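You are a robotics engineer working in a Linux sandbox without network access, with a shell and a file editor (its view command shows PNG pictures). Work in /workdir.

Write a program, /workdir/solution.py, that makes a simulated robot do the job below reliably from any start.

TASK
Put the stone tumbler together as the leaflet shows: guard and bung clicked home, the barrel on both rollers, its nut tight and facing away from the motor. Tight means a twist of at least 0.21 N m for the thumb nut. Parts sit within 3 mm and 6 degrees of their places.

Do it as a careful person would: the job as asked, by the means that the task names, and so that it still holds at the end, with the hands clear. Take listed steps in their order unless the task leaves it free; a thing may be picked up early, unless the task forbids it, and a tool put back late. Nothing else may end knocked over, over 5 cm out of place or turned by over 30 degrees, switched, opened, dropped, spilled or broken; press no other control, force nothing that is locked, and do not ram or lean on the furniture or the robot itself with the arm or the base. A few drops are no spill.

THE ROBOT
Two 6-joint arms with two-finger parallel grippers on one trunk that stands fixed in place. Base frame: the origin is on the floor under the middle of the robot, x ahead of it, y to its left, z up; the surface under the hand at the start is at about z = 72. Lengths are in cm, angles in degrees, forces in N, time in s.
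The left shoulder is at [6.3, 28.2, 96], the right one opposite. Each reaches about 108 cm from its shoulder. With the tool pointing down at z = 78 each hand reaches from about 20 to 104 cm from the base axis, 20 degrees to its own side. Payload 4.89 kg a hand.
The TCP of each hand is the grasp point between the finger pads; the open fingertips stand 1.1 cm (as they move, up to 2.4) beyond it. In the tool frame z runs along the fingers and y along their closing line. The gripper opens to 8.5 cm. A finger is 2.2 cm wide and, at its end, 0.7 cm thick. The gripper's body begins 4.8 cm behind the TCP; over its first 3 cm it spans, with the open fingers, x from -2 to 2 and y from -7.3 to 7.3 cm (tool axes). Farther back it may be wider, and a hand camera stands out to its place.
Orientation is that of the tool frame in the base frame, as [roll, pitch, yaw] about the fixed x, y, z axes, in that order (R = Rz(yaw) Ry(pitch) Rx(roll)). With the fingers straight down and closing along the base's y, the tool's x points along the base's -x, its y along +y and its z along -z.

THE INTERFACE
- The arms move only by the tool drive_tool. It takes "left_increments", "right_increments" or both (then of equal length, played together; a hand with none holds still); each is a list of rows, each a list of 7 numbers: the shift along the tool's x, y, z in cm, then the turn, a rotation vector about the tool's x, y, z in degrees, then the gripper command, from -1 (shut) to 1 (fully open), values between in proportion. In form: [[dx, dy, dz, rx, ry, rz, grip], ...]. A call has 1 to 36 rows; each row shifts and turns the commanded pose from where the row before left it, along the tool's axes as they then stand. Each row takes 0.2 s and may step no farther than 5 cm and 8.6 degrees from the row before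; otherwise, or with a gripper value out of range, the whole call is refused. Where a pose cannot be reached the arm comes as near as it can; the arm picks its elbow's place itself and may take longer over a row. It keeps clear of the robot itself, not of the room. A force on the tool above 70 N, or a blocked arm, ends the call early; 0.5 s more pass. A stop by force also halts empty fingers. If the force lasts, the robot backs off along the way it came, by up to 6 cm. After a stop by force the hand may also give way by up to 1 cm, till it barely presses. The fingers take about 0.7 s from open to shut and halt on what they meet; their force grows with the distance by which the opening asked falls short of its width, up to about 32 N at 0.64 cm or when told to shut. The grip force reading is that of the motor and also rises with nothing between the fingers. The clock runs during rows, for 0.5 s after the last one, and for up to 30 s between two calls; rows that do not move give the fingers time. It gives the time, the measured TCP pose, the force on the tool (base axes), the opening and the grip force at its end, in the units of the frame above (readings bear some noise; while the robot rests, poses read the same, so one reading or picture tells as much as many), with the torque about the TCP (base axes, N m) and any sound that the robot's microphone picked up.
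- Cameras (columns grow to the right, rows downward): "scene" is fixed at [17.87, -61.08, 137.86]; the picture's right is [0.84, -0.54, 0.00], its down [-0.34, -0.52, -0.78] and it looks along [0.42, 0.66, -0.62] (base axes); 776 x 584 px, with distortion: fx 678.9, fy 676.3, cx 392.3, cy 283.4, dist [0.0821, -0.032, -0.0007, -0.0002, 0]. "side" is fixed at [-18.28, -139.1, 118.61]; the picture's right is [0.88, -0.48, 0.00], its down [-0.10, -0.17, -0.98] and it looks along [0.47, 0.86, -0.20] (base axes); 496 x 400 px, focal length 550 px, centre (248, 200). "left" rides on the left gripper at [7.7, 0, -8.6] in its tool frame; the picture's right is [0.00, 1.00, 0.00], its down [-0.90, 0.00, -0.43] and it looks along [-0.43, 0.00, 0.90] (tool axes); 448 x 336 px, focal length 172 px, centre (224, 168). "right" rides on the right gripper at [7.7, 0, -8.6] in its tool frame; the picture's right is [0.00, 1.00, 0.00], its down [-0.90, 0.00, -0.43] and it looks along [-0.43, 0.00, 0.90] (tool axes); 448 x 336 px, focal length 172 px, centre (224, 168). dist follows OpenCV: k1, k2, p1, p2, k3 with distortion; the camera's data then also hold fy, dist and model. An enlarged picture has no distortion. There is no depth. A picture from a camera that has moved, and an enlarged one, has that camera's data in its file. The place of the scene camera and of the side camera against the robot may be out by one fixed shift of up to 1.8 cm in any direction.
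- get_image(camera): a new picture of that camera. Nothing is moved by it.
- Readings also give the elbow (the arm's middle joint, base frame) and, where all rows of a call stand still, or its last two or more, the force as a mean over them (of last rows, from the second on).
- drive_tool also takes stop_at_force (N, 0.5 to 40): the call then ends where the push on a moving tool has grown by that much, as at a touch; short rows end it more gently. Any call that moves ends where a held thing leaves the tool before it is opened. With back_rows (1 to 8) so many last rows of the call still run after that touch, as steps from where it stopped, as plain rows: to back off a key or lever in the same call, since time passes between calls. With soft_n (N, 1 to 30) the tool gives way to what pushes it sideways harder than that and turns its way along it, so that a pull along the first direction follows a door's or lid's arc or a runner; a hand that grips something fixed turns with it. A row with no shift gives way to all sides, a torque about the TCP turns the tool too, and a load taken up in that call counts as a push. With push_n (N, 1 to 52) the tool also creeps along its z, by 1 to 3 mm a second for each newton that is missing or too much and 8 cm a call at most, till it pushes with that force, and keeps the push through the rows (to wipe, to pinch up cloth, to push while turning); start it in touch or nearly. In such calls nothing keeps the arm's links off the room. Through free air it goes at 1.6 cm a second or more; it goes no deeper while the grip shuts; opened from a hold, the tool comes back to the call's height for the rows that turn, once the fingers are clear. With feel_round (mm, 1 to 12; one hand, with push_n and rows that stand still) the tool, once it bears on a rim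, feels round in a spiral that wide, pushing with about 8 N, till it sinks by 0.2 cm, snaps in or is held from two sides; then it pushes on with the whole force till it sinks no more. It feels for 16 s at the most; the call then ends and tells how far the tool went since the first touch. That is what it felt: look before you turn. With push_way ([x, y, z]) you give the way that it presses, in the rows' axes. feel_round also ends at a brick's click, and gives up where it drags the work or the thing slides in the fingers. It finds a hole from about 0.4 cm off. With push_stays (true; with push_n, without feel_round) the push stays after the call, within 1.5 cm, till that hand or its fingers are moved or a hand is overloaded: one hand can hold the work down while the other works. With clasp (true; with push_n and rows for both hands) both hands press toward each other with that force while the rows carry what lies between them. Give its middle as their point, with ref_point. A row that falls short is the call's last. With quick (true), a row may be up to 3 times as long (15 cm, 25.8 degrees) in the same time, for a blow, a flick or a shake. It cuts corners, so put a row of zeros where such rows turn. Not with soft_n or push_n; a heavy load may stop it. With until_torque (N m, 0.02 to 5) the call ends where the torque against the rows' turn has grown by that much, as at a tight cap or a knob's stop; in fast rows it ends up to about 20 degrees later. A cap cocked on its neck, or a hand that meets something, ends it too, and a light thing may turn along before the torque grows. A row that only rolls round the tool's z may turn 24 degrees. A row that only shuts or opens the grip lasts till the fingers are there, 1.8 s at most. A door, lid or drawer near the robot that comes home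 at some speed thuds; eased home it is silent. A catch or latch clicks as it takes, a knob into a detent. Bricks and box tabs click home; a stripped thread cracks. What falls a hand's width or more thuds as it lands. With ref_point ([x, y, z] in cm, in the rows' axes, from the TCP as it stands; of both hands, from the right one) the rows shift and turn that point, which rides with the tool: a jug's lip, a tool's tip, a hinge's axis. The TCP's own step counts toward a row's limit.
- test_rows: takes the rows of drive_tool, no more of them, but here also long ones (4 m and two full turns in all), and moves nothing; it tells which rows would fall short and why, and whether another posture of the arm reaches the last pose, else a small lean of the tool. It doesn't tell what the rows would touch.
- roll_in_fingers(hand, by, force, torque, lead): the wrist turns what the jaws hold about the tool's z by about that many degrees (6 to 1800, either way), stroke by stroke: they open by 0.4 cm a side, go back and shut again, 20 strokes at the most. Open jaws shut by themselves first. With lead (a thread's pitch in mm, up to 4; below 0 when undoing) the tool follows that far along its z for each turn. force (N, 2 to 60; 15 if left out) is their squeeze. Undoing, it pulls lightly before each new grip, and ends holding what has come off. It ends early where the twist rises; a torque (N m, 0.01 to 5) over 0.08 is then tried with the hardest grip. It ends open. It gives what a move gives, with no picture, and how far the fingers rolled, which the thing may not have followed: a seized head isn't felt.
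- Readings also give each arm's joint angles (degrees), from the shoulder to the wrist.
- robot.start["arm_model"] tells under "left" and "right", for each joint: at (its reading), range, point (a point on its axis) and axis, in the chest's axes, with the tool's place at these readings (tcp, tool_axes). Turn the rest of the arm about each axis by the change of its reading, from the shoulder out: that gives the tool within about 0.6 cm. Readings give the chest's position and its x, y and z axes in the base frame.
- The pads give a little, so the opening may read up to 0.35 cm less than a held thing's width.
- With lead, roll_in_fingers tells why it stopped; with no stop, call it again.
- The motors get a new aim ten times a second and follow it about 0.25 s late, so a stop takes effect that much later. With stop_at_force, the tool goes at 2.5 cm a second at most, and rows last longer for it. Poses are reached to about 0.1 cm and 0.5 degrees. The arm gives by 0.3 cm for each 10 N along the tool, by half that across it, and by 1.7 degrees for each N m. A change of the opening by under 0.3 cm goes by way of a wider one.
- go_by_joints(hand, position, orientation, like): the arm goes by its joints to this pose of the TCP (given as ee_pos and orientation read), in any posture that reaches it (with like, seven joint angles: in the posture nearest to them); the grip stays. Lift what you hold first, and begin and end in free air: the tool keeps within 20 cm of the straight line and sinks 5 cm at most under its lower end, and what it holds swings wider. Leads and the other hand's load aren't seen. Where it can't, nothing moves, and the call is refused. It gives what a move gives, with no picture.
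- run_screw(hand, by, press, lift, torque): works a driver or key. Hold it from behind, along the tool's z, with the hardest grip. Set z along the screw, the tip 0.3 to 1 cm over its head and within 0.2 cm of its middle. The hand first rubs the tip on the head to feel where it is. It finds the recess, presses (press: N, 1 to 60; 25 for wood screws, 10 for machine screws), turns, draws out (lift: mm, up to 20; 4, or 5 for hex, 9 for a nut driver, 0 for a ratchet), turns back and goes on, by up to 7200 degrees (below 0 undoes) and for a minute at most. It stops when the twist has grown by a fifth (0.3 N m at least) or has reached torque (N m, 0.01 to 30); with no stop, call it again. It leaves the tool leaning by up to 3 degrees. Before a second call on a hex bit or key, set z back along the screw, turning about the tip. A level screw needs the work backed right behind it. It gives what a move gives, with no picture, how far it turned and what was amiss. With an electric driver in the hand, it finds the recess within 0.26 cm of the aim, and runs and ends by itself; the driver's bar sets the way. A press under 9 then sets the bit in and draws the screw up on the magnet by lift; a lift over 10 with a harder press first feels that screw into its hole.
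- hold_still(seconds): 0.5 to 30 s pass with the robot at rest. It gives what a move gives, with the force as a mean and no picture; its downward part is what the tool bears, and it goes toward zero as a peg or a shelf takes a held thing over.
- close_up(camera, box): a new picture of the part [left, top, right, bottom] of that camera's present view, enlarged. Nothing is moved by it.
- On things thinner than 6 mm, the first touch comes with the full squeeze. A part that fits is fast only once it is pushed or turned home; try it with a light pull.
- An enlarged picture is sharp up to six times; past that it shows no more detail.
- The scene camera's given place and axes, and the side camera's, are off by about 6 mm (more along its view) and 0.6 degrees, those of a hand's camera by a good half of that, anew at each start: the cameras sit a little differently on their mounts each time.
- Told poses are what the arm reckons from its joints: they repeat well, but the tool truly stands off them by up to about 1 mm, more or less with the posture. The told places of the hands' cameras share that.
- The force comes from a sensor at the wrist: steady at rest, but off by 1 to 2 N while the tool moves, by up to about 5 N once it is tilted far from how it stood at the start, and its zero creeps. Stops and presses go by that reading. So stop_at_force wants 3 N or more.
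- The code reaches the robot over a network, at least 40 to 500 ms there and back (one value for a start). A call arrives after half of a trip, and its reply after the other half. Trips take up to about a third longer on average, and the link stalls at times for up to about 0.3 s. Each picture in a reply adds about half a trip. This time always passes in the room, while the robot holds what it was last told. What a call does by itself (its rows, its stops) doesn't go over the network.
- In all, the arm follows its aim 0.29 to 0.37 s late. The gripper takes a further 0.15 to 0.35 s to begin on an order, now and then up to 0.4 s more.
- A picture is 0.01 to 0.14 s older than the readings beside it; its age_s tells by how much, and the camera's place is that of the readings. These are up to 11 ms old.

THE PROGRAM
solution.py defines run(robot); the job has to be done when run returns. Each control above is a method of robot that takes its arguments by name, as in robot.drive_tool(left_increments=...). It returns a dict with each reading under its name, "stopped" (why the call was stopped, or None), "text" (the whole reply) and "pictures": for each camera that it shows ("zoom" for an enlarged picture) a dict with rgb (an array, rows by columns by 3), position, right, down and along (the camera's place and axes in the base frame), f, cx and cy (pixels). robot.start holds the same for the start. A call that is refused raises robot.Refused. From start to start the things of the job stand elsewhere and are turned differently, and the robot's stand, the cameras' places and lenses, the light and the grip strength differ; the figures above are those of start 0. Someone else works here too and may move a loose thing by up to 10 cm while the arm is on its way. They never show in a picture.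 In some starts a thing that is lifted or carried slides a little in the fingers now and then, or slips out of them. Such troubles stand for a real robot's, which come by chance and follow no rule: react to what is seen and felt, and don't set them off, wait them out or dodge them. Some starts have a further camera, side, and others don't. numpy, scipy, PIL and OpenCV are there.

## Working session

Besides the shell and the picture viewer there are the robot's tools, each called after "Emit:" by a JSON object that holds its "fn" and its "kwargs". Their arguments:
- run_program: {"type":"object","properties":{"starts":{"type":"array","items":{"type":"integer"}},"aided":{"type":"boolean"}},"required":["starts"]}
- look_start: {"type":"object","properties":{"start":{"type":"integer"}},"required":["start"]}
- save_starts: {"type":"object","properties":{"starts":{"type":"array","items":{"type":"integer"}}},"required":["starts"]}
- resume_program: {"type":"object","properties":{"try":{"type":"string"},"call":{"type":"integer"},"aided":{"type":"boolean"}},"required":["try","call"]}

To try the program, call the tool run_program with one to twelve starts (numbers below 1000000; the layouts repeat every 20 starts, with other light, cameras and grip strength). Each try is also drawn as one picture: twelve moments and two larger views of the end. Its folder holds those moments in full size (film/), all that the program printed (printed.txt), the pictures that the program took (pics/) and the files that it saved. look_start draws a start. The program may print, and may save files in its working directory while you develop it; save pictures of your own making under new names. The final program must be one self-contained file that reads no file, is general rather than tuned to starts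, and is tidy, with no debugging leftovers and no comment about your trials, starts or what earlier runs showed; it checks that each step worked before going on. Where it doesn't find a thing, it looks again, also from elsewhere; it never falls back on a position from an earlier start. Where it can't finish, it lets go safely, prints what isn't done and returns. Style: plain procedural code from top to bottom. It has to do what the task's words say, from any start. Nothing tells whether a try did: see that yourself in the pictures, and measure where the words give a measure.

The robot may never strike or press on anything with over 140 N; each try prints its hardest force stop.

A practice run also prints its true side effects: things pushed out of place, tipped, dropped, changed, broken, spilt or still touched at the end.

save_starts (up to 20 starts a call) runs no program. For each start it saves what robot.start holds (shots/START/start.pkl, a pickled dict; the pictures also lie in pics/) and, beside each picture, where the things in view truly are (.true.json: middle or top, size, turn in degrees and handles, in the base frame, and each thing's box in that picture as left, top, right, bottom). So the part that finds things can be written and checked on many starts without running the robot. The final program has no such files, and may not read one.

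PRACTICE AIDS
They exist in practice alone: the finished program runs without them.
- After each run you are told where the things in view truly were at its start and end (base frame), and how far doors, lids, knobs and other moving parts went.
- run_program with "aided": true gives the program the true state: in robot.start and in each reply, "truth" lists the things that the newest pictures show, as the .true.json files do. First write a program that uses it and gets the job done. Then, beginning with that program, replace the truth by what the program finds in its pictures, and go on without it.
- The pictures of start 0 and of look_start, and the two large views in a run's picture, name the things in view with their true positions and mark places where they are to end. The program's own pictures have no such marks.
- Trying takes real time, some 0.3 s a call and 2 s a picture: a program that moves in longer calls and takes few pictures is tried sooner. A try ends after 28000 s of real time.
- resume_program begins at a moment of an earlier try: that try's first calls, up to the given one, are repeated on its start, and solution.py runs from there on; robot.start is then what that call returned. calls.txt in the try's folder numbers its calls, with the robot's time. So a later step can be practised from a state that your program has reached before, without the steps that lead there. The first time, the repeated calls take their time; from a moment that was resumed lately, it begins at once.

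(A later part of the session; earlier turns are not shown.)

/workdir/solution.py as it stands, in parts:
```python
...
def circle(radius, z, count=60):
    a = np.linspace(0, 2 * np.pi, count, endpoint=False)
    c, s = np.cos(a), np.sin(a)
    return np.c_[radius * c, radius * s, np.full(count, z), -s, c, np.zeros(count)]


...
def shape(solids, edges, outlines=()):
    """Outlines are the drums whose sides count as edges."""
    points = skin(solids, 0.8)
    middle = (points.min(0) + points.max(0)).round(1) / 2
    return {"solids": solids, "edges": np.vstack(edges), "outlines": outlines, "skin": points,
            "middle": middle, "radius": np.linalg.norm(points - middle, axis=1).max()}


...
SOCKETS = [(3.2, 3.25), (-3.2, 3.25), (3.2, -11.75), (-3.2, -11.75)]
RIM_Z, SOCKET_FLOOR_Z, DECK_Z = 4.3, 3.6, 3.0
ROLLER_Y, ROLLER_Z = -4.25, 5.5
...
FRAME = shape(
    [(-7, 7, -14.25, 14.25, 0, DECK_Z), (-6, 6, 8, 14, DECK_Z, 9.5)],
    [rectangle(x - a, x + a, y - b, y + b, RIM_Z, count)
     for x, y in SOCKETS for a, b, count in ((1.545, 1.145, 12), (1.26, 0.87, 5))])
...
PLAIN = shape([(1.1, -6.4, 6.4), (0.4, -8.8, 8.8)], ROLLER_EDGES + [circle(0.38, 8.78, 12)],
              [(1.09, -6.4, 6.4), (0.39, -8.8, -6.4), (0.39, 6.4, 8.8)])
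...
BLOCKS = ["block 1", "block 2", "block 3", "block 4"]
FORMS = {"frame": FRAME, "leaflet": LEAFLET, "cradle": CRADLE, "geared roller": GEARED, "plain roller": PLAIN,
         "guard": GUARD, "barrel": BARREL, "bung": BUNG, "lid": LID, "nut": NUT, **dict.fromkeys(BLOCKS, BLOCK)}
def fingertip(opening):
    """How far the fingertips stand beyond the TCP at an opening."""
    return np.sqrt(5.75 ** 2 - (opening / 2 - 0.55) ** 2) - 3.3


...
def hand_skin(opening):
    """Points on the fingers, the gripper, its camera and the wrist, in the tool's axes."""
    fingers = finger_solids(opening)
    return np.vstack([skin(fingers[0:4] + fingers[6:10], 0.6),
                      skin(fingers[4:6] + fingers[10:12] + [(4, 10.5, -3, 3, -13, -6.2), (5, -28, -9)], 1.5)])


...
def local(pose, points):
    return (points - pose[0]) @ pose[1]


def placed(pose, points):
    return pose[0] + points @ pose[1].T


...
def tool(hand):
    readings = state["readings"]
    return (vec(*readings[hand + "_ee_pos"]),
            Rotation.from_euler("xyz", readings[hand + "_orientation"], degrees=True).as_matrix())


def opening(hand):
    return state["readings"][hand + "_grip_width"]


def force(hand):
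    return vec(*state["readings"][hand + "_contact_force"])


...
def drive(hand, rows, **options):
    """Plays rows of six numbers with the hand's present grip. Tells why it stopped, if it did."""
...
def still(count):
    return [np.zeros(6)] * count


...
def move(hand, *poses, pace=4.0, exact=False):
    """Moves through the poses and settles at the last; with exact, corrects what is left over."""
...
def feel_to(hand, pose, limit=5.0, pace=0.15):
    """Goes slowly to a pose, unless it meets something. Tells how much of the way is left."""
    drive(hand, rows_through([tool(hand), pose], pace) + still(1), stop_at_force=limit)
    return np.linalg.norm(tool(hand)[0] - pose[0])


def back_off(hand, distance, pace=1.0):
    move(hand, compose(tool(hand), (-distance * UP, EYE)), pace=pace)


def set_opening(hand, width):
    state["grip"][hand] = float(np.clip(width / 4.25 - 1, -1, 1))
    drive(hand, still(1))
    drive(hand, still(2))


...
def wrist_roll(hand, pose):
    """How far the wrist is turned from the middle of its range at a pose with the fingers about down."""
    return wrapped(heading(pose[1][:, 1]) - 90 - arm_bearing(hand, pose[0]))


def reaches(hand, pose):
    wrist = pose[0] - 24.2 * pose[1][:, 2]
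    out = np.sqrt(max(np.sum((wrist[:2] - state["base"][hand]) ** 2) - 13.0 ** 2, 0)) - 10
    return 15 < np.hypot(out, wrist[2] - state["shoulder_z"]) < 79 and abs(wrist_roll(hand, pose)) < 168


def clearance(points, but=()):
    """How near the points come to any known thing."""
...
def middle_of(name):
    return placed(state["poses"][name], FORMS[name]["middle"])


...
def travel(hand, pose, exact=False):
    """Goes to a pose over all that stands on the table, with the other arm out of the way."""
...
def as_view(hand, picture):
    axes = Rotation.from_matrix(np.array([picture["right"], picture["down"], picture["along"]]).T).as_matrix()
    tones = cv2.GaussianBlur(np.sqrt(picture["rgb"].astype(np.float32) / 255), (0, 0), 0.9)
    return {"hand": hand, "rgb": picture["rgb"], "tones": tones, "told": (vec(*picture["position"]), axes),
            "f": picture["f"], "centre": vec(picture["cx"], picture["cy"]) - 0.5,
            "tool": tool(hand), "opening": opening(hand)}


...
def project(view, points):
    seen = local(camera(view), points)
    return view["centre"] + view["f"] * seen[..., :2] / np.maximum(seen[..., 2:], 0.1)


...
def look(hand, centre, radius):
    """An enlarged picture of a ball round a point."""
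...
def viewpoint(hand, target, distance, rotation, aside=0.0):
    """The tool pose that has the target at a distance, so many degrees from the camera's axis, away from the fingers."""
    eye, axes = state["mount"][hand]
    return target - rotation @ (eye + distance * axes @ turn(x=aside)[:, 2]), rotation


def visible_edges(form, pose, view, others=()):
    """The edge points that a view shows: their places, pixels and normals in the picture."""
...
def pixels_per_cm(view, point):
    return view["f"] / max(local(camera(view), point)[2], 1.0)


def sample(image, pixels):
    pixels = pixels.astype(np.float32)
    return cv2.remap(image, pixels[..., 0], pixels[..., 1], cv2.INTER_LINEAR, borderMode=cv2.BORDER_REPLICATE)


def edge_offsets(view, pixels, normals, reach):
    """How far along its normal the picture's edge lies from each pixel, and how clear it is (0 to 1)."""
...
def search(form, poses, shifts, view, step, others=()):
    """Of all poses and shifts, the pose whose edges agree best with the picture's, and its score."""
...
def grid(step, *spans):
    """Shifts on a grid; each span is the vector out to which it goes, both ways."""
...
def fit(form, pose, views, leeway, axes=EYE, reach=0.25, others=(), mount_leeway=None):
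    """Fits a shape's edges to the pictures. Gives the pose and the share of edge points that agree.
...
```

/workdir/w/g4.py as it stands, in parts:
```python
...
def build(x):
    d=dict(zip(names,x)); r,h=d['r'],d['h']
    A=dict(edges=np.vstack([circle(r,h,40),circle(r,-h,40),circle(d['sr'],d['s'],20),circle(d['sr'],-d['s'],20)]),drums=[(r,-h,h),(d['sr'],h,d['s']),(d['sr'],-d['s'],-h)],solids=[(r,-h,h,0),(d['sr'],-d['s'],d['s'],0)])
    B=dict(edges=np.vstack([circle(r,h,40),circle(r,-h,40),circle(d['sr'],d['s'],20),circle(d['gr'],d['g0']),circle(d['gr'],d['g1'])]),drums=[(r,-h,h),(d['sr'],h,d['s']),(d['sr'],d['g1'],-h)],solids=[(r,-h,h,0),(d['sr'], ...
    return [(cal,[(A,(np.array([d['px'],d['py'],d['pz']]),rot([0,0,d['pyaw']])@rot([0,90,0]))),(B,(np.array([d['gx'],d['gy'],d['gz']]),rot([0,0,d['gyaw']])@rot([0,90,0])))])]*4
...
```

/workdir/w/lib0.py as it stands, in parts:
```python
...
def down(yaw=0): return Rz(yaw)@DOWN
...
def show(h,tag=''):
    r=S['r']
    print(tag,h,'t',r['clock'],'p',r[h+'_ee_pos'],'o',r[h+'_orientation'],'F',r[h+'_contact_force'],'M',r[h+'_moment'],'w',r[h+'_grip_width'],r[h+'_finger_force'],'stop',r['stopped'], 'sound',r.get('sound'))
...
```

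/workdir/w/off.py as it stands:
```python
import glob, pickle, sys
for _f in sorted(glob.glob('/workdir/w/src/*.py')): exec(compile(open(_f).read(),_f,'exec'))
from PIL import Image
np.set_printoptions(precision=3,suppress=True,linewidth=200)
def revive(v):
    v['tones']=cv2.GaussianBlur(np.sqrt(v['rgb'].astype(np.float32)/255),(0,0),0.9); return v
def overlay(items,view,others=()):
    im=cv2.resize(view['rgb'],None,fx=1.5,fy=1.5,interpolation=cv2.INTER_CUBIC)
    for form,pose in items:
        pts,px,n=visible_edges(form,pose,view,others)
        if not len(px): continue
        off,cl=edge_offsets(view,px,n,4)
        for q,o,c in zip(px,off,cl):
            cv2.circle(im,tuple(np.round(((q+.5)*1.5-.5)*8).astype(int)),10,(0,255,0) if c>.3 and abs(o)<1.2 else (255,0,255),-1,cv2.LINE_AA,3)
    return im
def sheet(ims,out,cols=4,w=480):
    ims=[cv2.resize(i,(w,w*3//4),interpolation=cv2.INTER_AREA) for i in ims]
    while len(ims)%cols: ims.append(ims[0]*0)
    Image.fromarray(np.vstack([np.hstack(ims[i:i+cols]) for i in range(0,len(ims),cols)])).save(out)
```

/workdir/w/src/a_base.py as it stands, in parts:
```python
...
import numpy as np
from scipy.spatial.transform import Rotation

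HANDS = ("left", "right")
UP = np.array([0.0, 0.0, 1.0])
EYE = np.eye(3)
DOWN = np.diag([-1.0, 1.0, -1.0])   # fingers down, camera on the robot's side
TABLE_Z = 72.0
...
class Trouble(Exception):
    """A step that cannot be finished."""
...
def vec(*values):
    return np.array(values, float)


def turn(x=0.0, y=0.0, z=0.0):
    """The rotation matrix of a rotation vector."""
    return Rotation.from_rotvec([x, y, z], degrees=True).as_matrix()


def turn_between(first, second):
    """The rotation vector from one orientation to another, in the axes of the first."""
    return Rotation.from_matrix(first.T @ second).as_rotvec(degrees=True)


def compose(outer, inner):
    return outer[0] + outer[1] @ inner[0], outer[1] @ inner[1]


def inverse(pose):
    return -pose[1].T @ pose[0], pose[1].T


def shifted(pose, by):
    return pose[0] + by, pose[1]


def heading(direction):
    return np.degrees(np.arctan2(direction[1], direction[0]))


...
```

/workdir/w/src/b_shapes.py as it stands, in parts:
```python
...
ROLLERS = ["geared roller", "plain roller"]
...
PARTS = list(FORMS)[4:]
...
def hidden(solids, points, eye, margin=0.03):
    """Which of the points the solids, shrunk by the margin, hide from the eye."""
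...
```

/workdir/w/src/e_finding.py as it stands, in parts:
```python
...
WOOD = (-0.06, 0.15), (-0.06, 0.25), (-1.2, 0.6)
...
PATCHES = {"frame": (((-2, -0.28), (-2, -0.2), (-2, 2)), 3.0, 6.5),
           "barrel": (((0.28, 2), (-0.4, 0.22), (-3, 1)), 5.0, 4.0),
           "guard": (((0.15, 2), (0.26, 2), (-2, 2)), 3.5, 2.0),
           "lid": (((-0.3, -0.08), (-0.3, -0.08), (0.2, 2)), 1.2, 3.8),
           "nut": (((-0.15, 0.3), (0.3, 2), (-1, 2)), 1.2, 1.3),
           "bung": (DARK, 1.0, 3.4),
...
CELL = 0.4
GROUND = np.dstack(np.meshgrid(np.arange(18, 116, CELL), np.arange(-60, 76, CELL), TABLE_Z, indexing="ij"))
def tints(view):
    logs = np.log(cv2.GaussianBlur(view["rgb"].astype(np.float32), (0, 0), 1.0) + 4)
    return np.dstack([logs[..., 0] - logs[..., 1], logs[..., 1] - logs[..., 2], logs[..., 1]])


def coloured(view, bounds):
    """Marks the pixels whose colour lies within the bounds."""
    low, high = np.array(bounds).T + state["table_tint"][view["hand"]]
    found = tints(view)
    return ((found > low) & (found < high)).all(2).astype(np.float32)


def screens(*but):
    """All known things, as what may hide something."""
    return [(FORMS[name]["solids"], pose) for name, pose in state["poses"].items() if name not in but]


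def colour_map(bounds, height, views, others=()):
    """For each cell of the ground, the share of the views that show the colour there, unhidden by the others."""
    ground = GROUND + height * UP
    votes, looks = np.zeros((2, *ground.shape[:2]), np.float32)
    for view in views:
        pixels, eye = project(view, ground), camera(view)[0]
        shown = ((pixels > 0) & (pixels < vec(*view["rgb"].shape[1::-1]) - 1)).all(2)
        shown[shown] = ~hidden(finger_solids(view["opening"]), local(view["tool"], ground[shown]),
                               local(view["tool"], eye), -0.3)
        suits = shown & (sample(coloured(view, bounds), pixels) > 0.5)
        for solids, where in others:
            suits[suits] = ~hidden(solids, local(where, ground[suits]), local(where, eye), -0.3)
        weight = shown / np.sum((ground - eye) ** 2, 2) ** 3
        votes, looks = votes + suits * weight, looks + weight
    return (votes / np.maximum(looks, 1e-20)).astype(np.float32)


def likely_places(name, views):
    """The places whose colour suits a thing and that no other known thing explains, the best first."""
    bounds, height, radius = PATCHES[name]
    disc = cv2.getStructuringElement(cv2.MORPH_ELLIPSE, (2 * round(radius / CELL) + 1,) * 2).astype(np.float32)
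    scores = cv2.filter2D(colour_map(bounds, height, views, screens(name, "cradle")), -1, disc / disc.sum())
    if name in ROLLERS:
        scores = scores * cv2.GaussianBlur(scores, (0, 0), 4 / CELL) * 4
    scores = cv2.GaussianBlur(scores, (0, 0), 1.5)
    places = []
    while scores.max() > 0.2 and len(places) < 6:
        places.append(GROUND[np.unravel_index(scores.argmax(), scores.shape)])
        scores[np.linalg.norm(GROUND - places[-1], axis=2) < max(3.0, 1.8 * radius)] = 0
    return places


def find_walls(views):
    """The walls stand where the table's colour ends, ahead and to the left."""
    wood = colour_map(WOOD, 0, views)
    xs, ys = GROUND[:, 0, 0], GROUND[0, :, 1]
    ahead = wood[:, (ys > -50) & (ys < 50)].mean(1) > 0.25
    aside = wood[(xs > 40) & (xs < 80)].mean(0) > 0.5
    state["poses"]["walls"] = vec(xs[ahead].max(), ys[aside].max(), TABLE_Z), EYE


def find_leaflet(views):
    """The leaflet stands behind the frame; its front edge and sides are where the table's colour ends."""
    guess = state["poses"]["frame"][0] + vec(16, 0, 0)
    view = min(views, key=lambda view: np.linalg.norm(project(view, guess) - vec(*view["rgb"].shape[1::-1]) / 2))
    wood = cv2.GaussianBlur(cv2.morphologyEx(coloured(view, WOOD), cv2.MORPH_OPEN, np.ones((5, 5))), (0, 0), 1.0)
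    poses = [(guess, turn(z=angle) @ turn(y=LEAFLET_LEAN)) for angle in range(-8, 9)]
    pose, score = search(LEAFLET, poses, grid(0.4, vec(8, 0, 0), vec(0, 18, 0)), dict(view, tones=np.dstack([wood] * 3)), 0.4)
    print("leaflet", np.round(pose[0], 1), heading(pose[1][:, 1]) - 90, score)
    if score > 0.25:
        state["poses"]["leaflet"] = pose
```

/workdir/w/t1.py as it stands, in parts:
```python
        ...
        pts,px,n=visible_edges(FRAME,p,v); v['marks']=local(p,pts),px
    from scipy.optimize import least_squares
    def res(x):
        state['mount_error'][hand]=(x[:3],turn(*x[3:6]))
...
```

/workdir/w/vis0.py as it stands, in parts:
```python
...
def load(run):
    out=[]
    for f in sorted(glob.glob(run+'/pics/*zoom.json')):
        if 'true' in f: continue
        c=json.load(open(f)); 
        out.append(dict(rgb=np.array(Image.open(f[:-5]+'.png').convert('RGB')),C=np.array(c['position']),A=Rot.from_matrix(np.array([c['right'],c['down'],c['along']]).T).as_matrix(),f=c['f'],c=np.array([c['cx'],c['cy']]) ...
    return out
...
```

```bash
cd /workdir; python - <<'E'
p='/workdir/w/src/e_finding.py'; s=open(p).read()
s=s.replace('''    if name in ROLLERS:
        scores = scores * cv2.GaussianBlur(scores, (0, 0), 4 / CELL) * 4
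    scores = cv2.GaussianBlur(scores, (0, 0), 1.5)
    places = []
    while scores.max() > 0.2 and len(places) < 6:
        places.append(GROUND[np.unravel_index(scores.argmax(), scores.shape)])
        scores[np.linalg.norm(GROUND - places[-1], axis=2) < max(3.0, 1.8 * radius)] = 0
    return places
''','''    if name in ROLLERS:
        scores = scores * cv2.GaussianBlur(scores, (0, 0), 4 / CELL) * 4
    corner = state["poses"]["walls"][0]
    scores *= (GROUND[..., 0] > state["table_edge"] + 1) & (GROUND[..., :2] < corner[:2] - 2).all(2)
    scores = cv2.GaussianBlur(scores, (0, 0), 1.5) * np.clip((GROUND[..., 1] + 62) / 18, 0, 1)
    places = []
    while scores.max() > 0.15 and len(places) < 6:
        places.append(GROUND[np.unravel_index(scores.argmax(), scores.shape)])
        scores[np.linalg.norm(GROUND - places[-1], axis=2) < max(3.0, 1.8 * radius)] = 0
    return places
''')
s=s.replace('''    """The walls stand where the table's colour ends, ahead and to the left."""''','''    """The table ends where its colour does; ahead and to the left there are walls."""''')
s=s.replace('''    state["poses"]["walls"] = vec(xs[ahead].max(), ys[aside].max(), TABLE_Z), EYE
''','''    state["poses"]["walls"] = vec(xs[ahead].max(), ys[aside].max(), TABLE_Z), EYE
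    state["table_edge"] = xs[ahead].min()
''')
s=s.replace('''    print("leaflet", np.round(pose[0], 1), heading(pose[1][:, 1]) - 90, score)
''','''    note("leaflet", pose[0], heading(pose[1][:, 1]) - 90, score)
''')
s+='''

def overview():
    """Pictures of the whole table from above."""
    views = []
    stations = [(42, 114, 0), (58, 113, -3), (72, 110, -10)]
    for hand, y, row in (("right", -32, stations), ("left", 0, stations), ("left", 32, stations[::-1])):
        for x, z, lean in row:
            travel(hand, (vec(x, y, z), turn(y=lean) @ DOWN))
            height, width = state["wide_view"][hand]["rgb"].shape[:2]
            box = [round(0.19 * width), 0, round(0.81 * width), round(0.62 * height)]
            views.append(as_view(hand, state["robot"].close_up(camera=hand, box=box)["pictures"]["zoom"]))
    return views


def hover(place, distance, hands=HANDS):
    """Brings a camera over a place, and tells whose it is."""
    for hand in sorted(hands, key=lambda hand: (hand == "left") == (place[1] < -8)):
        for lean in (0, 15, 30):
            for yaw in (0, 45, -45, 90, -90):
                pose = viewpoint(hand, place, distance, turn(z=yaw) @ turn(y=-lean) @ DOWN, 12)
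                if reaches(hand, pose) and clearance(placed(pose, hand_skin(opening(hand)))) > 1.5:
                    travel(hand, pose)
                    return hand
    return None


def find_frame(views):
    for place in likely_places("frame", views)[:3]:
        hand = hover(place + RIM_Z * UP, 34)
        if hand is None:
            continue
        view = look(hand, place + RIM_Z * UP, 15)
        poses = [(place + vec(0, 4, 0), turn(z=angle)) for angle in range(-20, 21, 2)]
        pose, score = search(FRAME, poses, grid(0.2, vec(3, 0, 0), vec(0, 5, 0)), view, 0.2)
        pose, share = fit(FRAME, pose, [view], [1, 1, 0, 0, 0, 3], reach=0.3)
        note("frame", pose[0], heading(pose[1][:, 0]), score, share)
        if share > 0.5:
            state["poses"]["frame"] = pose
            return True
    return False


def calibrate(hand):
    """Measures how the hand's camera really sits, and where the frame is for this arm, from the sockets."""
    frame = state["poses"]["frame"]
    middle, end = placed(frame, vec(0, ROLLER_Y, RIM_Z)), placed(frame, vec(0, SOCKETS[2][1], RIM_Z))
    views, marks = [], []
    for target, radius, distance, yaw, lean in ((middle, 10.5, 28, 0, 0), (end, 5.5, 18, 0, 0), (end, 5.5, 18, 90, 0),
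                                                (end, 5.5, 24, 40, -28), (end, 5.5, 18, -90, 0), (end, 5.5, 22, -60, 28)):
        travel(hand, viewpoint(hand, target, distance, frame[1] @ turn(z=yaw) @ turn(y=lean) @ DOWN, 10))
        view = look(hand, target, radius)
        pose, _ = search(FRAME, [frame], grid(0.1, vec(2, 0, 0), vec(0, 2, 0)), view, 0.1)
        pose, share = fit(FRAME, pose, [view], [1, 1, 1, 0.5, 0.5, 1], reach=0.2)
        note("calibration view", pose[0] - frame[0], share)
        if share > 0.5:
            points, pixels, _ = visible_edges(FRAME, pose, view)
            views.append(view)
            marks.append((local(pose, points), pixels))
    if len(views) < 4:
        raise Trouble(f"the {hand} camera does not make out the sockets")

    def misses(x):
        state["mount_error"][hand] = x[:3], turn(*x[3:6])
        pose = frame[0] + x[6:9], turn(z=x[9]) @ frame[1]
        return np.concatenate([(project(view, placed(pose, points)) - pixels).ravel() / pixels_per_cm(view, end)
                               for view, (points, pixels) in zip(views, marks)] + [0.1 * x[:6]])

    x = least_squares(misses, np.zeros(10)).x
    misses(x)
    pose, share = fit(FRAME, (frame[0] + x[6:9], turn(z=x[9]) @ frame[1]), views, [1, 1, 1, 0, 0, 3],
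                      reach=0.2, mount_leeway=[0.5] * 6)
    note("calibrated", hand, pose[0], heading(pose[1][:, 0]), share, state["mount_error"][hand][0])
    state["poses"]["frame"] = state["frame"][hand] = pose


def resting_poses(hand, name, place):
    """The ways in which a part may stand with its middle over a place."""
    if name in ROLLERS:
        rests = [(turn(y=90), np.arange(0, 180, 2.0), 2.47)]
    else:
        rests = [(EYE, np.arange(0, 360 if name == "guard" else 180 if name in BLOCKS else 1, 6.0), 0.0)]
    table = state["frame"][hand][0][2]
    return [(vec(*place[:2], table + height), turn(z=yaw) @ rotation) for rotation, yaws, height in rests for yaw in yaws]


def with_gear(view, pose):
    """A roller's pose with the gear at +z, or None if it has no gear."""
    rim = np.array([(-0.8, y, z) for y in (-1.3, -1.0, 1.0, 1.3) for z in (10.2, 10.4, 10.6)])
    for end in (pose, (pose[0], pose[1] @ turn(x=180))):
        if sample(coloured(view, WOOD), project(view, placed(end, rim))[None]).mean() < 0.35:
            return end
    return None


def examine(hand, name, place, slack):
    """Measures a part that is thought to be near a place. Tells whether it is there."""
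    form = PLAIN if name in ROLLERS else FORMS[name]
    view = look(hand, place + PATCHES[name][1] * UP, FORMS[name]["radius"] + slack + 0.5)
    step = 0.1 + 0.04 * slack
    others = screens(name, "cradle")
    pose, score = search(form, resting_poses(hand, name, place), grid(step, slack * EYE[0], slack * EYE[1]),
                         view, step, others)
    turns = name in BLOCKS + ROLLERS + ["guard"]
    pose, share = fit(form, pose, [view], [1, 1, 0.03, 0, 0, 5 * turns], others=others)
    note("examine", name, pose[0], heading(pose[1][:, 1]) - 90, score, share, show=(form, pose, view))
    if score < 0.3 or share < 0.6:
        return False
    if name in ROLLERS:
        geared = with_gear(view, pose)
        if bool(geared) != (name == "geared roller"):
            return False
        pose = geared or pose
    state["poses"][name] = pose
    return True


def find(name, views):
    """Examines the likely places that the views show. Tells whether the part was found."""
    for place in likely_places(name, views):
        hand = hover(place, 28 + FORMS[name]["radius"])
        if hand and examine(hand, name, place, 4.0 if name in ROLLERS else 2.0):
            return True
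    return False


def survey():
    """Finds the table, the frame, the leaflet and the parts, and calibrates both cameras."""
    views = overview()
    for hand in HANDS:
        seen = np.vstack([tints(view).reshape(-1, 3)[::7] for view in views if view["hand"] == hand])
        state["table_tint"][hand] = np.median(seen, axis=0)
    find_walls(views)
    if not find_frame(views) and not find_frame(overview()):
        raise Trouble("the frame is not to be seen")
    find_leaflet(views)
    for hand in HANDS[::-1]:
        calibrate(hand)
    for name in PARTS:
        find(name, views)
    if all(name in state["poses"] for name in ROLLERS):
        (first, axes), (second, _) = (state["poses"][name] for name in ROLLERS)
        state["poses"]["cradle"] = vec(*(first + second)[:2] / 2, TABLE_Z), turn(z=heading(axes[:, 1]))
'''
open(p,'w').write(s)
p='/workdir/w/src/a_base.py'; s=open(p).read()
s=s.replace('from scipy.spatial','from scipy.optimize import least_squares\nfrom scipy.spatial')
open(p,'w').write(s)
E
cat > w/src/f_handling.py <<'E'


# ---------------------------------------------------------------- picking up

SPARE = 1.8     # how much wider than a part the fingers come down


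def grips(name):
    """The tool poses, in a part's axes, in which it may be held, each with the width between the fingers."""
    if name in BLOCKS:
        return [((vec(0, 0, 1.1 + fingertip(width)), turn(z=yaw) @ DOWN), width)
                for yaw, width in ((90, 2.4), (-90, 2.4), (0, 1.6), (180, 1.6))]
    if name in ROLLERS:
        return [((vec(0.8 - fingertip(2.2), 0, 0), turn(y=90) @ turn(z=yaw)), 2.2) for yaw in (0, 180)]
    if name == "guard":
        return [((vec(0, -0.26, 5.05 + fingertip(1.6)), turn(z=yaw) @ DOWN), 1.6) for yaw in (90, -90)]
    aside, tips, width = {"barrel": (4.05, 6.6, 0.9), "bung": (0, 1.17, 1.8), "lid": (0, 1.3, 3.56), "nut": (0, 0.45, 2.9)}[name]
    return [(compose((np.zeros(3), turn(z=yaw)), (vec(0, aside, tips + fingertip(width)), DOWN)), width)
            for yaw in range(0, 360, 15)]


def choose_grip(name, hands, goal=None):
    """The hand, grip and width that leave the most room at the part and at its goal, or None."""
    options = []
    ends = [state["poses"][name]] + ([goal] if goal else [])
    for rank, hand in enumerate(hands):
        for grip, width in grips(name):
            tools = [compose(end, grip) for end in ends]
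            if all(reaches(hand, shifted(pose, lift * UP)) for pose in tools for lift in (0, 12)):
                points = hand_skin(width + SPARE)
                room = min(clearance(placed(pose, points), [name] + ["cradle"] * (name in ROLLERS)) for pose in tools)
                strain = max(abs(wrist_roll(hand, pose)) for pose in tools) / 1000
                if room > 0.3:
                    options.append((min(room, 1.0) - strain - 0.3 * rank + 0.1 * width, hand, grip, width))
    return max(options, key=lambda option: option[0])[1:] if options else None


def pick_up(hand, name, grip, width):
    """Takes a part and lifts it, looking again on the way down. Tells whether it was still there."""
    travel(hand, shifted(compose(state["poses"][name], grip), 12 * UP))
    before = state["poses"][name]
    set_opening(hand, max(width + SPARE, 6.0))
    for height, slack in ((12, 1.0), (5, 0.4)):
        if height < 12:
            move(hand, shifted(compose(state["poses"][name], grip), (height + 3 * (name in ROLLERS)) * UP))
        if not examine(hand, name, middle_of(name) * (1, 1, 0) + TABLE_Z * UP if name not in ROLLERS else state["poses"][name][0] * (1, 1, 0) + TABLE_Z * UP, slack):
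            return False
        position, rotation = state["poses"][name]
        if np.linalg.norm(turn_between(before[1], rotation)) > 150 and name in BLOCKS + ["plain roller"]:
            state["poses"][name] = position, turn(z=180) @ rotation
        if np.linalg.norm(turn_between(before[1], state["poses"][name][1])) > 20:
            return False
    pose = compose(state["poses"][name], grip)
    set_opening(hand, width + SPARE)
    move(hand, shifted(pose, 4 * UP), exact=True)
    if feel_to(hand, pose, 6.0, 0.5) > 0.3:
        back_off(hand, 6)
        return False
    move(hand, pose, exact=True)
    set_opening(hand, 0)
    note("gripped", name, opening(hand), width, force(hand), state["readings"][hand + "_finger_force"])
    if not -0.45 < opening(hand) - width < 0.3:
        set_opening(hand, width + SPARE)
        back_off(hand, 6)
        return False
    state["held"][hand] = name, compose(inverse(tool(hand)), state["poses"][name])
    measure_held(hand)
    back_off(hand, 3)
    return True


def measure_held(hand):
    """Measures how the part sits between the fingers."""
    name, in_hand = state["held"][hand]
    form, pose, axes = FORMS[name], state["poses"][name], tool(hand)[1]
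    view = look(hand, middle_of(name), form["radius"] + 0.3)
    tight, tight_share = fit(form, pose, [view], [0.3, 0.3, 0.001, 0.01, 0.01, 0.01], axes)
    free, free_share = fit(form, pose, [view], [0.3, 0.3, 0.3, 0.5, 5, 0.5], axes)
    note("held", name, local(tool(hand), tight[0]) - in_hand[0], tight_share, "free", local(tool(hand), free[0]) - in_hand[0],
         axes.T @ pose[1] @ turn_between(pose[1], free[1]), free_share, show=(form, tight, view))
    state["held"][hand] = name, compose(inverse(tool(hand)), tight)
    state["poses"][name] = tight


def fetch(name, hands, goal=None):
    """Finds a part and picks it up in a grip that also suits its goal. Tells with which hand."""
    for _ in range(4):
        choice = choose_grip(name, hands, goal)
        if choice is None:
            raise Trouble(f"no grip for the {name}")
        hand, grip, width = choice
        if pick_up(hand, name, grip, width):
            return hand
        place = middle_of(name)
        del state["poses"][name]
        hand = hover(place, 36)
        if not find(name, [look(hand, place, 18)]):
            raise Trouble(f"lost the {name}")
    raise Trouble(f"the {name} could not be picked up")


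def let_go(hand, width, distance=6.0):
    state["held"].pop(hand, None)
    set_opening(hand, width)
    back_off(hand, distance)
E
cat > w/src/g_steps.py <<'E'


# ---------------------------------------------------------------- the parts that go in from above

LYING = turn(z=90) @ turn(y=90)
PLACES = {**{name: (vec(x, y, SOCKET_FLOOR_Z), EYE) for name, (x, y) in zip(BLOCKS, SOCKETS)},
          "geared roller": (vec(-3.2, ROLLER_Y, ROLLER_Z), LYING), "plain roller": (vec(3.2, ROLLER_Y, ROLLER_Z), LYING),
          "guard": (vec(-2.42, 6.42, DECK_Z), EYE)}


def place_of(name, hand="left"):
    return compose(state["frame"][hand], PLACES[name])


def tool_for(hand, pose):
    """The tool pose that puts the held part at a pose."""
    return compose(pose, inverse(state["held"][hand][1]))


def sight_socket(hand, name):
    """The socket's place as the camera sees it from just above."""
    frame = state["frame"][hand]
    x, y = PLACES[name][0][:2]
    socket = dict(FRAME, edges=FRAME["edges"][np.linalg.norm(FRAME["edges"][:, :2] - (x, y), axis=1) < 2.5])
    view = look(hand, placed(frame, vec(x, y, RIM_Z)), 2.8)
    pose, share = fit(socket, frame, [view], [0.5, 0.5, 0, 0, 0, 0], others=screens("frame"))
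    note("socket", pose[0] - frame[0], share, show=(socket, pose, view))
    return compose(pose if share > 0.5 else frame, PLACES[name])


def seat_block(hand, name):
    travel(hand, shifted(tool_for(hand, place_of(name, hand)), 4.5 * UP), exact=True)
    measure_held(hand)
    home = tool_for(hand, sight_socket(hand, name))
    move(hand, shifted(home, 1.0 * UP), exact=True)
    feel_to(hand, shifted(home, -0.4 * UP), 4.0, 0.08)
    note("lowered", tool(hand)[0] - home[0], force(hand), state["readings"]["text"][:150])
    if tool(hand)[0][2] - home[0][2] > 0.35:
        drive(hand, still(5), push_n=12, feel_round=3)
        note("felt", tool(hand)[0] - home[0], force(hand), state["readings"]["text"][:300])
    drive(hand, still(6), push_n=12)
    note("pushed", tool(hand)[0] - home[0], force(hand), state["readings"]["text"][:150])
    let_go(hand, opening(hand) + 1.5)


def seat_roller(hand, name):
    travel(hand, shifted(tool_for(hand, place_of(name, hand)), 4.5 * UP), exact=True)
    measure_held(hand)
    home = tool_for(hand, place_of(name, hand))
    move(hand, shifted(home, 3.0 * UP), exact=True)
    feel_to(hand, shifted(home, -0.4 * UP), 4.0, 0.1)
    note("lowered", tool(hand)[0] - home[0], force(hand), state["readings"]["text"][:150])
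    let_go(hand, opening(hand) + 1.5)


def seat_guard(hand, name):
    travel(hand, shifted(tool_for(hand, place_of(name, hand)), 7 * UP), exact=True)
    measure_held(hand)
    home = tool_for(hand, place_of(name, hand))
    feel_to(hand, shifted(home, -0.4 * UP), 4.0, 0.12)
    note("lowered", tool(hand)[0] - home[0], force(hand), state["readings"]["text"][:150])
    for push in (8, 14, 20, 28):
        drive(hand, still(6), push_n=push)
        note("pushed", tool(hand)[0] - home[0], force(hand), state["readings"]["text"][:150])
    let_go(hand, opening(hand) + 1.5)


def fit_part(name, seat):
    hand = fetch(name, HANDS, place_of(name))
    seat(hand, name)
    state["fitted"].append(name)
E
cat > w/src/z_run.py <<'E'


# ---------------------------------------------------------------- the job

def begin(robot):
    start = robot.start
    chest = vec(*start["chest position"])
    state.update(robot=robot, readings=start, grip={hand: 1.0 for hand in HANDS}, shoulder_z=chest[2],
                 base={hand: (chest + start["arm_model"][hand]["point"][0])[:2] for hand in HANDS},
                 mount_error={hand: (np.zeros(3), EYE) for hand in HANDS},
                 poses={}, held={}, parked=set(), table_tint={}, frame={}, fitted=[])
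    state["wide_view"] = {hand: as_view(hand, start["pictures"][hand]) for hand in HANDS}
    state["mount"] = {hand: compose(inverse(tool(hand)), state["wide_view"][hand]["told"]) for hand in HANDS}


def steps():
    return ([("survey", survey, ())] + [(name, fit_part, (name, seat_block)) for name in BLOCKS]
            + [(name, fit_part, (name, seat_roller)) for name in ROLLERS] + [("guard", fit_part, ("guard", seat_guard))])
E
cat > w/dev.py <<'E'


# ---- development only
import pickle, os, json, traceback, time
np.set_printoptions(precision=2, suppress=True, linewidth=200)
CFG = json.load(open('/workdir/w/cfg.json'))
SHOWN = []
def note(*items, show=None):
    out = [f"{i:.2f}" if isinstance(i, float) else str(i).replace('\n', ' | ') for i in items]
    if show:
        form, pose, view = show
        im = cv2.resize(view['rgb'], None, fx=1.5, fy=1.5, interpolation=cv2.INTER_CUBIC)
        pts, px, n = visible_edges(form, pose, view)
        if len(px):
            off, cl = edge_offsets(view, px, n, 4)
            for q, o, c in zip(px, off, cl):
                cv2.circle(im, tuple(np.round(((q + .5) * 1.5 - .5) * 8).astype(int)), 10, (0, 255, 0) if c > .3 and abs(o) < 1.5 else (255, 0, 255), -1, cv2.LINE_AA, 3)
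        os.makedirs('ov', exist_ok=True)
        tag = f"{state['robot'].count:03d}_{len(SHOWN)}"; SHOWN.append(tag)
        cv2.imwrite(f'ov/{tag}.jpg', im[..., ::-1])
        pickle.dump(dict(view={k: v for k, v in view.items() if k != 'tones'}, pose=pose, items=out,
                         state={k: v for k, v in state.items() if k in ('poses', 'held', 'mount_error', 'table_tint', 'frame', 'mount', 'table_edge')}), open(f'ov/{tag}.pkl', 'wb'))
    print(f"[{state['robot'].count}]", *out, flush=True)
class Proxy:
    def __init__(self, robot, count): self.robot, self.count, self.start, self.Refused = robot, count, robot.start, robot.Refused
    def __getattr__(self, name):
        def call(**k):
            r = getattr(self.robot, name)(**k); self.count += 1
            if r.get('stopped') or 'sound' in r or 'heard' in r.get('text', ''):
                print(f"[{self.count}]   {name}:", r.get('stopped'), {k: v for k, v in r.items() if k not in self.start and k not in ('truth',) and 'ee_pos' not in k})
            return r
        return call
def save(name):
    pickle.dump((state['robot'].count, {k: v for k, v in state.items() if k != 'robot'}), open(f'ck_{name.replace(" ", "")}.pkl', 'wb'))
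    print(f"== {name} done at call {state['robot'].count}, clock {state['readings']['clock']}", flush=True)
def run(robot):
    todo = steps()
    if CFG.get('resume'):
        count, saved = pickle.load(open(f"/workdir/runs/{CFG['resume']}/ck_{CFG['after'].replace(' ', '')}.pkl", 'rb'))
        state.update(saved); state['robot'] = Proxy(robot, count)
        todo = todo[[s[0] for s in todo].index(CFG['after']) + 1:]
    else:
        begin(Proxy(robot, 0))
    try:
        for name, step, args in todo:
            step(*args); save(name)
            if name == CFG.get('until'): break
    except Exception:
        traceback.print_exc(file=__import__('sys').stdout)
E
cat > w/build.sh <<'E'
#!/bin/bash
# usage: build.sh [resume_run after] [until]
cd /workdir
python - "$@" <<'P'
import sys,json,pickle
a=sys.argv[1:]; c={}
if len(a)>=2:
    c=dict(resume=a[0],after=a[1]); print('resume call',pickle.load(open(f"runs/{a[0]}/ck_{a[1].replace(' ','')}.pkl",'rb'))[0]); a=a[2:]
if a: c['until']=a[0]
json.dump(c,open('w/cfg.json','w'))
P
cat w/src/*.py w/dev.py > solution.py; python -m pyflakes solution.py 2>/dev/null | head; python -m py_compile solution.py
E
chmod +x w/build.sh; w/build.sh; sed -i 's/^np.set_printoptions.*/&\ndef note(*a,**k): print(*a)/' w/off.py; python w/t3.py runs/010_start20 runs/010_start32 runs/010_start38 | cut -c1-220 | grep -v leaflet
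```

```text
runs/010_start20 walls [104.4  68.8  72. ] 0.25983095169067383
frame [array([71.2,  7.2, 72. ]), array([72. , 20.4, 72. ]), array([91.6, -0. , 72. ]), array([67.6, -4. , 72. ]), array([61.6, 14. , 72. ]), array([79.2, -1.6, 72. ])] [71.5, 11.3, 76.7]
[]
barrel [(78.8, -17.6), (85.6, -15.2), (79.2, -10.4), (82.8, -23.6), (88.8, -2.4), (72.0, -15.2)] [[79.0, -17.7]] 0.2
guard [(59.2, 33.2), (56.8, 30.4), (61.6, 36.0)] [[59.8, 33.3]] 0.2
lid [(59.6, -23.2), (54.0, -53.6), (31.2, -43.6), (31.2, -36.4), (31.2, -29.2)] [[59.5, -23.5]] 0.3
bung [(60.8, -9.2), (74.0, 35.6), (81.2, 40.4), (75.2, 42.0), (80.0, 34.0), (69.2, -52.8)] [[61.1, -9.3]] 0.3
geared roller [(59.2, -8.0), (60.4, -11.2), (62.4, -7.6), (63.6, -10.4), (77.6, 40.8), (77.2, 34.4)] [[77.1, 41.1]] 0.3
nut [(58.0, -35.6)] [[58.1, -36.3]] 0.2
block 1 [(82.4, 5.2), (51.2, 6.8), (60.4, -1.6), (55.2, 26.0), (56.4, -21.6), (54.0, -52.0)] [[51.6, 6.8], [83.1, 5.1], [55.6, 26.2], [60.8, -1.8]] 0.3
runs/010_start32 walls [94.4 63.2 72. ] 0.24049830436706543
frame [array([56.4,  1.2, 72. ]), array([56.8, 14.8, 72. ]), array([76.8, -5.6, 72. ]), array([ 52.8, -10. ,  72. ]), array([46.8,  8. , 72. ]), array([66.4,  8. , 72. ])] [56.5, 6.3, 76.7]
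[([82.9, 4.0, 85.3], -90.0)]
barrel [(48.0, -31.6), (54.0, -35.6), (48.4, -24.4)] [[47.9, -31.7]] 0.2
guard [(42.0, 2.4), (38.4, 3.2), (44.8, -0.0)] [[41.2, 3.5]] 0.2
lid [(35.2, -10.4)] [[35.4, -9.8]] 0.3
bung [(50.8, -18.4), (52.4, 29.6), (45.6, 34.0), (46.4, 27.6), (51.6, 36.0)] [[50.7, -17.9]] 0.3
geared roller [(48.8, -18.0), (52.4, -18.8), (51.2, -16.0), (50.0, -20.8), (49.2, 28.4), (47.2, 34.4)] [[46.7, 35.2]] 0.2
nut [(76.0, -26.4)] [[75.8, -26.1]] 0.2
block 1 [(27.6, 12.8), (68.8, 20.0), (68.4, 10.8), (71.6, -20.8), (38.4, -10.0), (36.8, -13.2)] [[68.4, 11.7], [68.8, 20.8], [27.7, 13.8], [71.6, -20.3]] 0.3
runs/010_start38 walls [104.4  68.8  72. ] 0.24549031257629395
frame [array([66.4,  7.2, 72. ]), array([67.2, 20.4, 72. ]), array([86.8, -3.6, 72. ]), array([62.8, -4. , 72. ]), array([56.8, 14. , 72. ]), array([74.4, -1.6, 72. ])] [66.5, 11.3, 76.7]
[([92.4, 5.0, 85.3], -89.0)]
barrel [(88.4, -24.8), (95.6, -25.2), (81.6, -22.4), (82.8, -29.6), (90.8, -31.6), (92.0, -18.4)] [[87.4, -24.8]] 0.2
guard [(67.6, 49.6), (70.0, 46.8), (64.0, 50.0), (66.8, 53.2), (71.2, 50.4)] [[67.8, 48.9]] 0.2
lid [(68.8, -31.2), (26.4, -43.6), (26.4, -36.4), (49.6, -54.4), (26.4, -50.8)] [[68.2, -31.3]] 0.3
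bung [(48.0, 13.6), (70.8, 34.8), (65.2, 41.6), (64.4, 35.2), (71.6, 41.2), (64.4, -53.2)] [[48.3, 13.3]] 0.3
geared roller [(46.4, 14.0), (49.2, 15.2), (49.6, 12.0), (46.8, 10.8), (66.8, 34.8), (66.8, 41.2)] [[66.8, 41.1]] 0.3
nut [(40.8, 4.8)] [[40.7, 4.6]] 0.3
block 1 [(53.2, 26.4), (48.4, 30.4), (57.6, -8.4), (47.6, 6.0), (82.4, 14.0), (82.4, 10.8)] [[48.5, 30.3], [57.6, -8.6], [47.7, 5.6], [53.2, 26.2]] 0.3
```

```bash
cd /workdir; python - <<'E'
p='/workdir/w/src/e_finding.py'; s=open(p).read()
s=s.replace('''        for solids, where in others:
            suits[suits] = ~hidden(solids, local(where, ground[suits]), local(where, eye), -0.3)
''','''        behind = eye + (ground - eye) * (eye[2] - TABLE_Z) / (eye[2] - TABLE_Z - height)
        for solids, where in others:
            suits[suits] = ~hidden(solids, local(where, behind[suits]), local(where, eye), -0.4)
''')
s=s.replace('''the share of the views that show the colour there, unhidden by the others."""''','''the share of the views that show the colour at a height, off the other things."""''')
open(p,'w').write(s)
E
w/build.sh; python w/t3.py runs/010_start20 runs/010_start32 runs/010_start38 | cut -c1-220 | grep -E "roller|block"
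```

```text
geared roller [(77.6, 40.8), (76.0, 34.8), (80.4, 39.6), (78.8, 33.6), (73.2, 36.0), (74.8, 42.0)] [[77.1, 41.1]] 0.3
block 1 [(82.4, 5.2), (51.2, 6.8), (60.4, -1.6), (55.2, 26.0), (54.0, -52.0), (54.0, -55.2)] [[51.6, 6.8], [83.1, 5.1], [55.6, 26.2], [60.8, -1.8]] 0.3
geared roller [(49.2, 28.4), (47.2, 34.4), (52.4, 29.2), (50.4, 35.2), (46.4, 27.2), (44.4, 33.2)] [[46.7, 35.2]] 0.3
block 1 [(27.6, 12.8), (68.8, 20.0), (68.4, 10.8), (71.6, -20.8), (39.2, -57.6)] [[68.4, 11.7], [68.8, 20.8], [27.7, 13.8], [71.6, -20.3]] 0.3
geared roller [(67.2, 34.8), (66.8, 41.2), (70.4, 34.8), (70.0, 41.2), (64.0, 34.8), (63.6, 41.2)] [[66.8, 41.1]] 0.3
block 1 [(53.2, 26.4), (48.4, 30.4), (57.6, -8.4), (47.6, 6.0), (49.6, -52.8), (49.6, -56.0)] [[48.5, 30.3], [57.6, -8.6], [47.7, 5.6], [53.2, 26.2]] 0.3
```

Emit:
{"fn": "run_program", "kwargs": {"starts": [21]}}

```text
start 21: the program ran to its end; ended at 393 s after 199 calls; force stops 0; side effects: none; picture: runs/011_start21/film.png
truly, at the start (base frame, cm): bearing block middle [37.6, 13.7, 73.4], turned 71.0 degrees; bearing block middle [60.5, -17.8, 73.4], turned 135.0 degrees; bearing block middle [31.1, 15.7, 73.4], turned -168.0 degrees; bearing block middle [28.0, -2.0, 73.4], turned -109.0 degrees; geared roller middle [59.3, 40.4, 74.5], turned -111.0 degrees; plain roller middle [58.1, 34.0, 74.5], turned -111.0 degrees; tumbler barrel middle [29.3, -21.6, 77.0], turned -172.0 degrees; barrel lid middle [53.4, -32.0, 73.2], turned -114.0 degrees; gear guard middle [69.4, 13.4, 75.3], turned -179.0 degrees; rubber bung middle [41.3, -22.8, 73.7], turned 87.0 degrees; thumb nut middle [57.1, -12.8, 72.8], turned 143.0 degrees; roller cradle middle [59.3, 37.1, 73.2], turned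 -111.0 degrees; tumbler frame middle [56.5, 6.3, 76.7], turned -90.0 degrees; leaflet middle [82.9, 4.0, 85.3], turned -90.0 degrees
truly, at the end (base frame, cm): bearing block middle [59.7, 9.5, 77.0], turned -90.0 degrees; bearing block middle [60.5, -17.8, 73.4], turned 135.0 degrees; bearing block middle [53.3, 9.5, 77.0], turned 90.0 degrees; bearing block middle [59.7, -5.5, 77.0], turned 90.0 degrees; geared roller middle [59.3, 40.4, 74.5], turned -111.0 degrees; plain roller middle [58.1, 34.0, 74.5], turned -111.0 degrees; tumbler barrel middle [29.3, -21.6, 77.0], turned -172.0 degrees; barrel lid middle [53.4, -32.0, 73.2], turned -114.0 degrees; gear guard middle [69.4, 13.4, 75.3], turned -179.0 degrees; rubber bung middle [41.3, -22.8, 73.7], turned 87.0 degrees; thumb nut middle [57.1, -12.8, 72.8], turned 143.0 degrees; tumbler frame middle [56.5, 6.2, 76.7], turned -90.0 degrees; leaflet middle [82.9, 4.0, 85.3], turned -90.0 degrees; marble sample middle [39.0, -60.0, 72.8], turned -86.0 degrees; marble sample middle [46.5, -60.0, 72.8], turned -95.0 degrees; sample mailer left inner wall middle [29.5, -68.3, 72.1], turned to 0.0 degrees (shut 90.0, open 0.0)
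truly, parts that move: sample mailer left inner wall turns from 90 (shut) to 0 (open) degrees: 0 at the start, 0 to 0 on the way, 0 at the end
ked; the commanded pose now lies on the row's line, as far along as the tool got {"left joints allow a turn about the tool's z of": [100.0, -240.0], 'stopped in row 16 (left hand)': "the force on the tool changed by as much as was asked; the commanded pose now lies on the row's line, as far along as the tool got"}
[157] lowered [-0.04 -0.02 -0.03] [0.4 0.  1.2] clock: 319.2 | left_ee_pos: [53.22, 9.44, 79.01] | left_orientation: [179.8, -0.1, 90.3] | left_contact_force: [0.4, 0.0, 1.2] | left_moment: [-0.05, 0.05, -0
[158] pushed [-0.   -0.04 -0.04] [-2.3  1.  13. ] clock: 321.2 | left_ee_pos: [53.26, 9.42, 79.0] | left_orientation: [179.8, -0.1, 90.3] | left_contact_force: [-2.3, 1.0, 13.0] | left_mean force: [-1.92, 0.9
== block 2 done at call 162, clock 328.6
[166] examine block 3 [28.06 -1.97 71.99] -199.15 0.34 0.97
[168] examine block 3 [28.06 -1.97 71.99] -199.05 0.34 0.99
[181] gripped block 3 2.40 2.40 [-0.1 -0.1  1.2] 26.60
[182] held block 3 [-0.01 -0.02  0.  ] 0.93 free [-0.04 -0.02  0.05] [-0.01 -0.03  0.03] 0.93
[188] held block 3 [0.07 0.11 0.  ] 0.82 free [0.03 0.11 0.04] [ 0.03 -0.33  0.03] 0.81
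[189] socket [ 0.01 -0.01 -0.  ] 1.00
[194]   drive_tool: stopped in row 17 (left hand): the force on the tool changed by as much as was asked; the commanded pose now lies on the row's line, as far along as the tool got {"left joints allow a turn about the tool's z of": [110.0, -230.0], 'stopped in row 17 (left hand)': "the force on the tool changed by as much as was asked; the commanded pose now lies on the row's line, as far along as the tool got"}
[194] lowered [-0.01 -0.   -0.02] [-0.1 -0.3  1.5] clock: 383.9 | left_ee_pos: [59.65, -5.49, 79.04] | left_orientation: [-180.0, -0.2, 90.0] | left_contact_force: [-0.1, -0.3, 1.5] | left_moment: [0.05, -0.04
[195] pushed [ 0.01 -0.02 -0.03] [-2.1  1.3 11.5] clock: 385.9 | left_ee_pos: [59.67, -5.51, 79.03] | left_orientation: [-180.0, -0.2, 90.0] | left_contact_force: [-2.1, 1.3, 11.5] | left_mean force: [-2.06, 
== block 3 done at call 199, clock 393.2
Traceback (most recent call last):
  File "solution.py", line 1034, in run
    step(*args); save(name)
    ~~~~^^^^^^^
  File "solution.py", line 968, in fit_part
    hand = fetch(name, HANDS, place_of(name))
  File "solution.py", line 882, in fetch
    choice = choose_grip(name, hands, goal)
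  File "solution.py", line 819, in choose_grip
    ends = [state["poses"][name]] + ([goal] if goal else [])
            ~~~~~~~~~~~~~~^^^^^^
KeyError: 'block 4'
```

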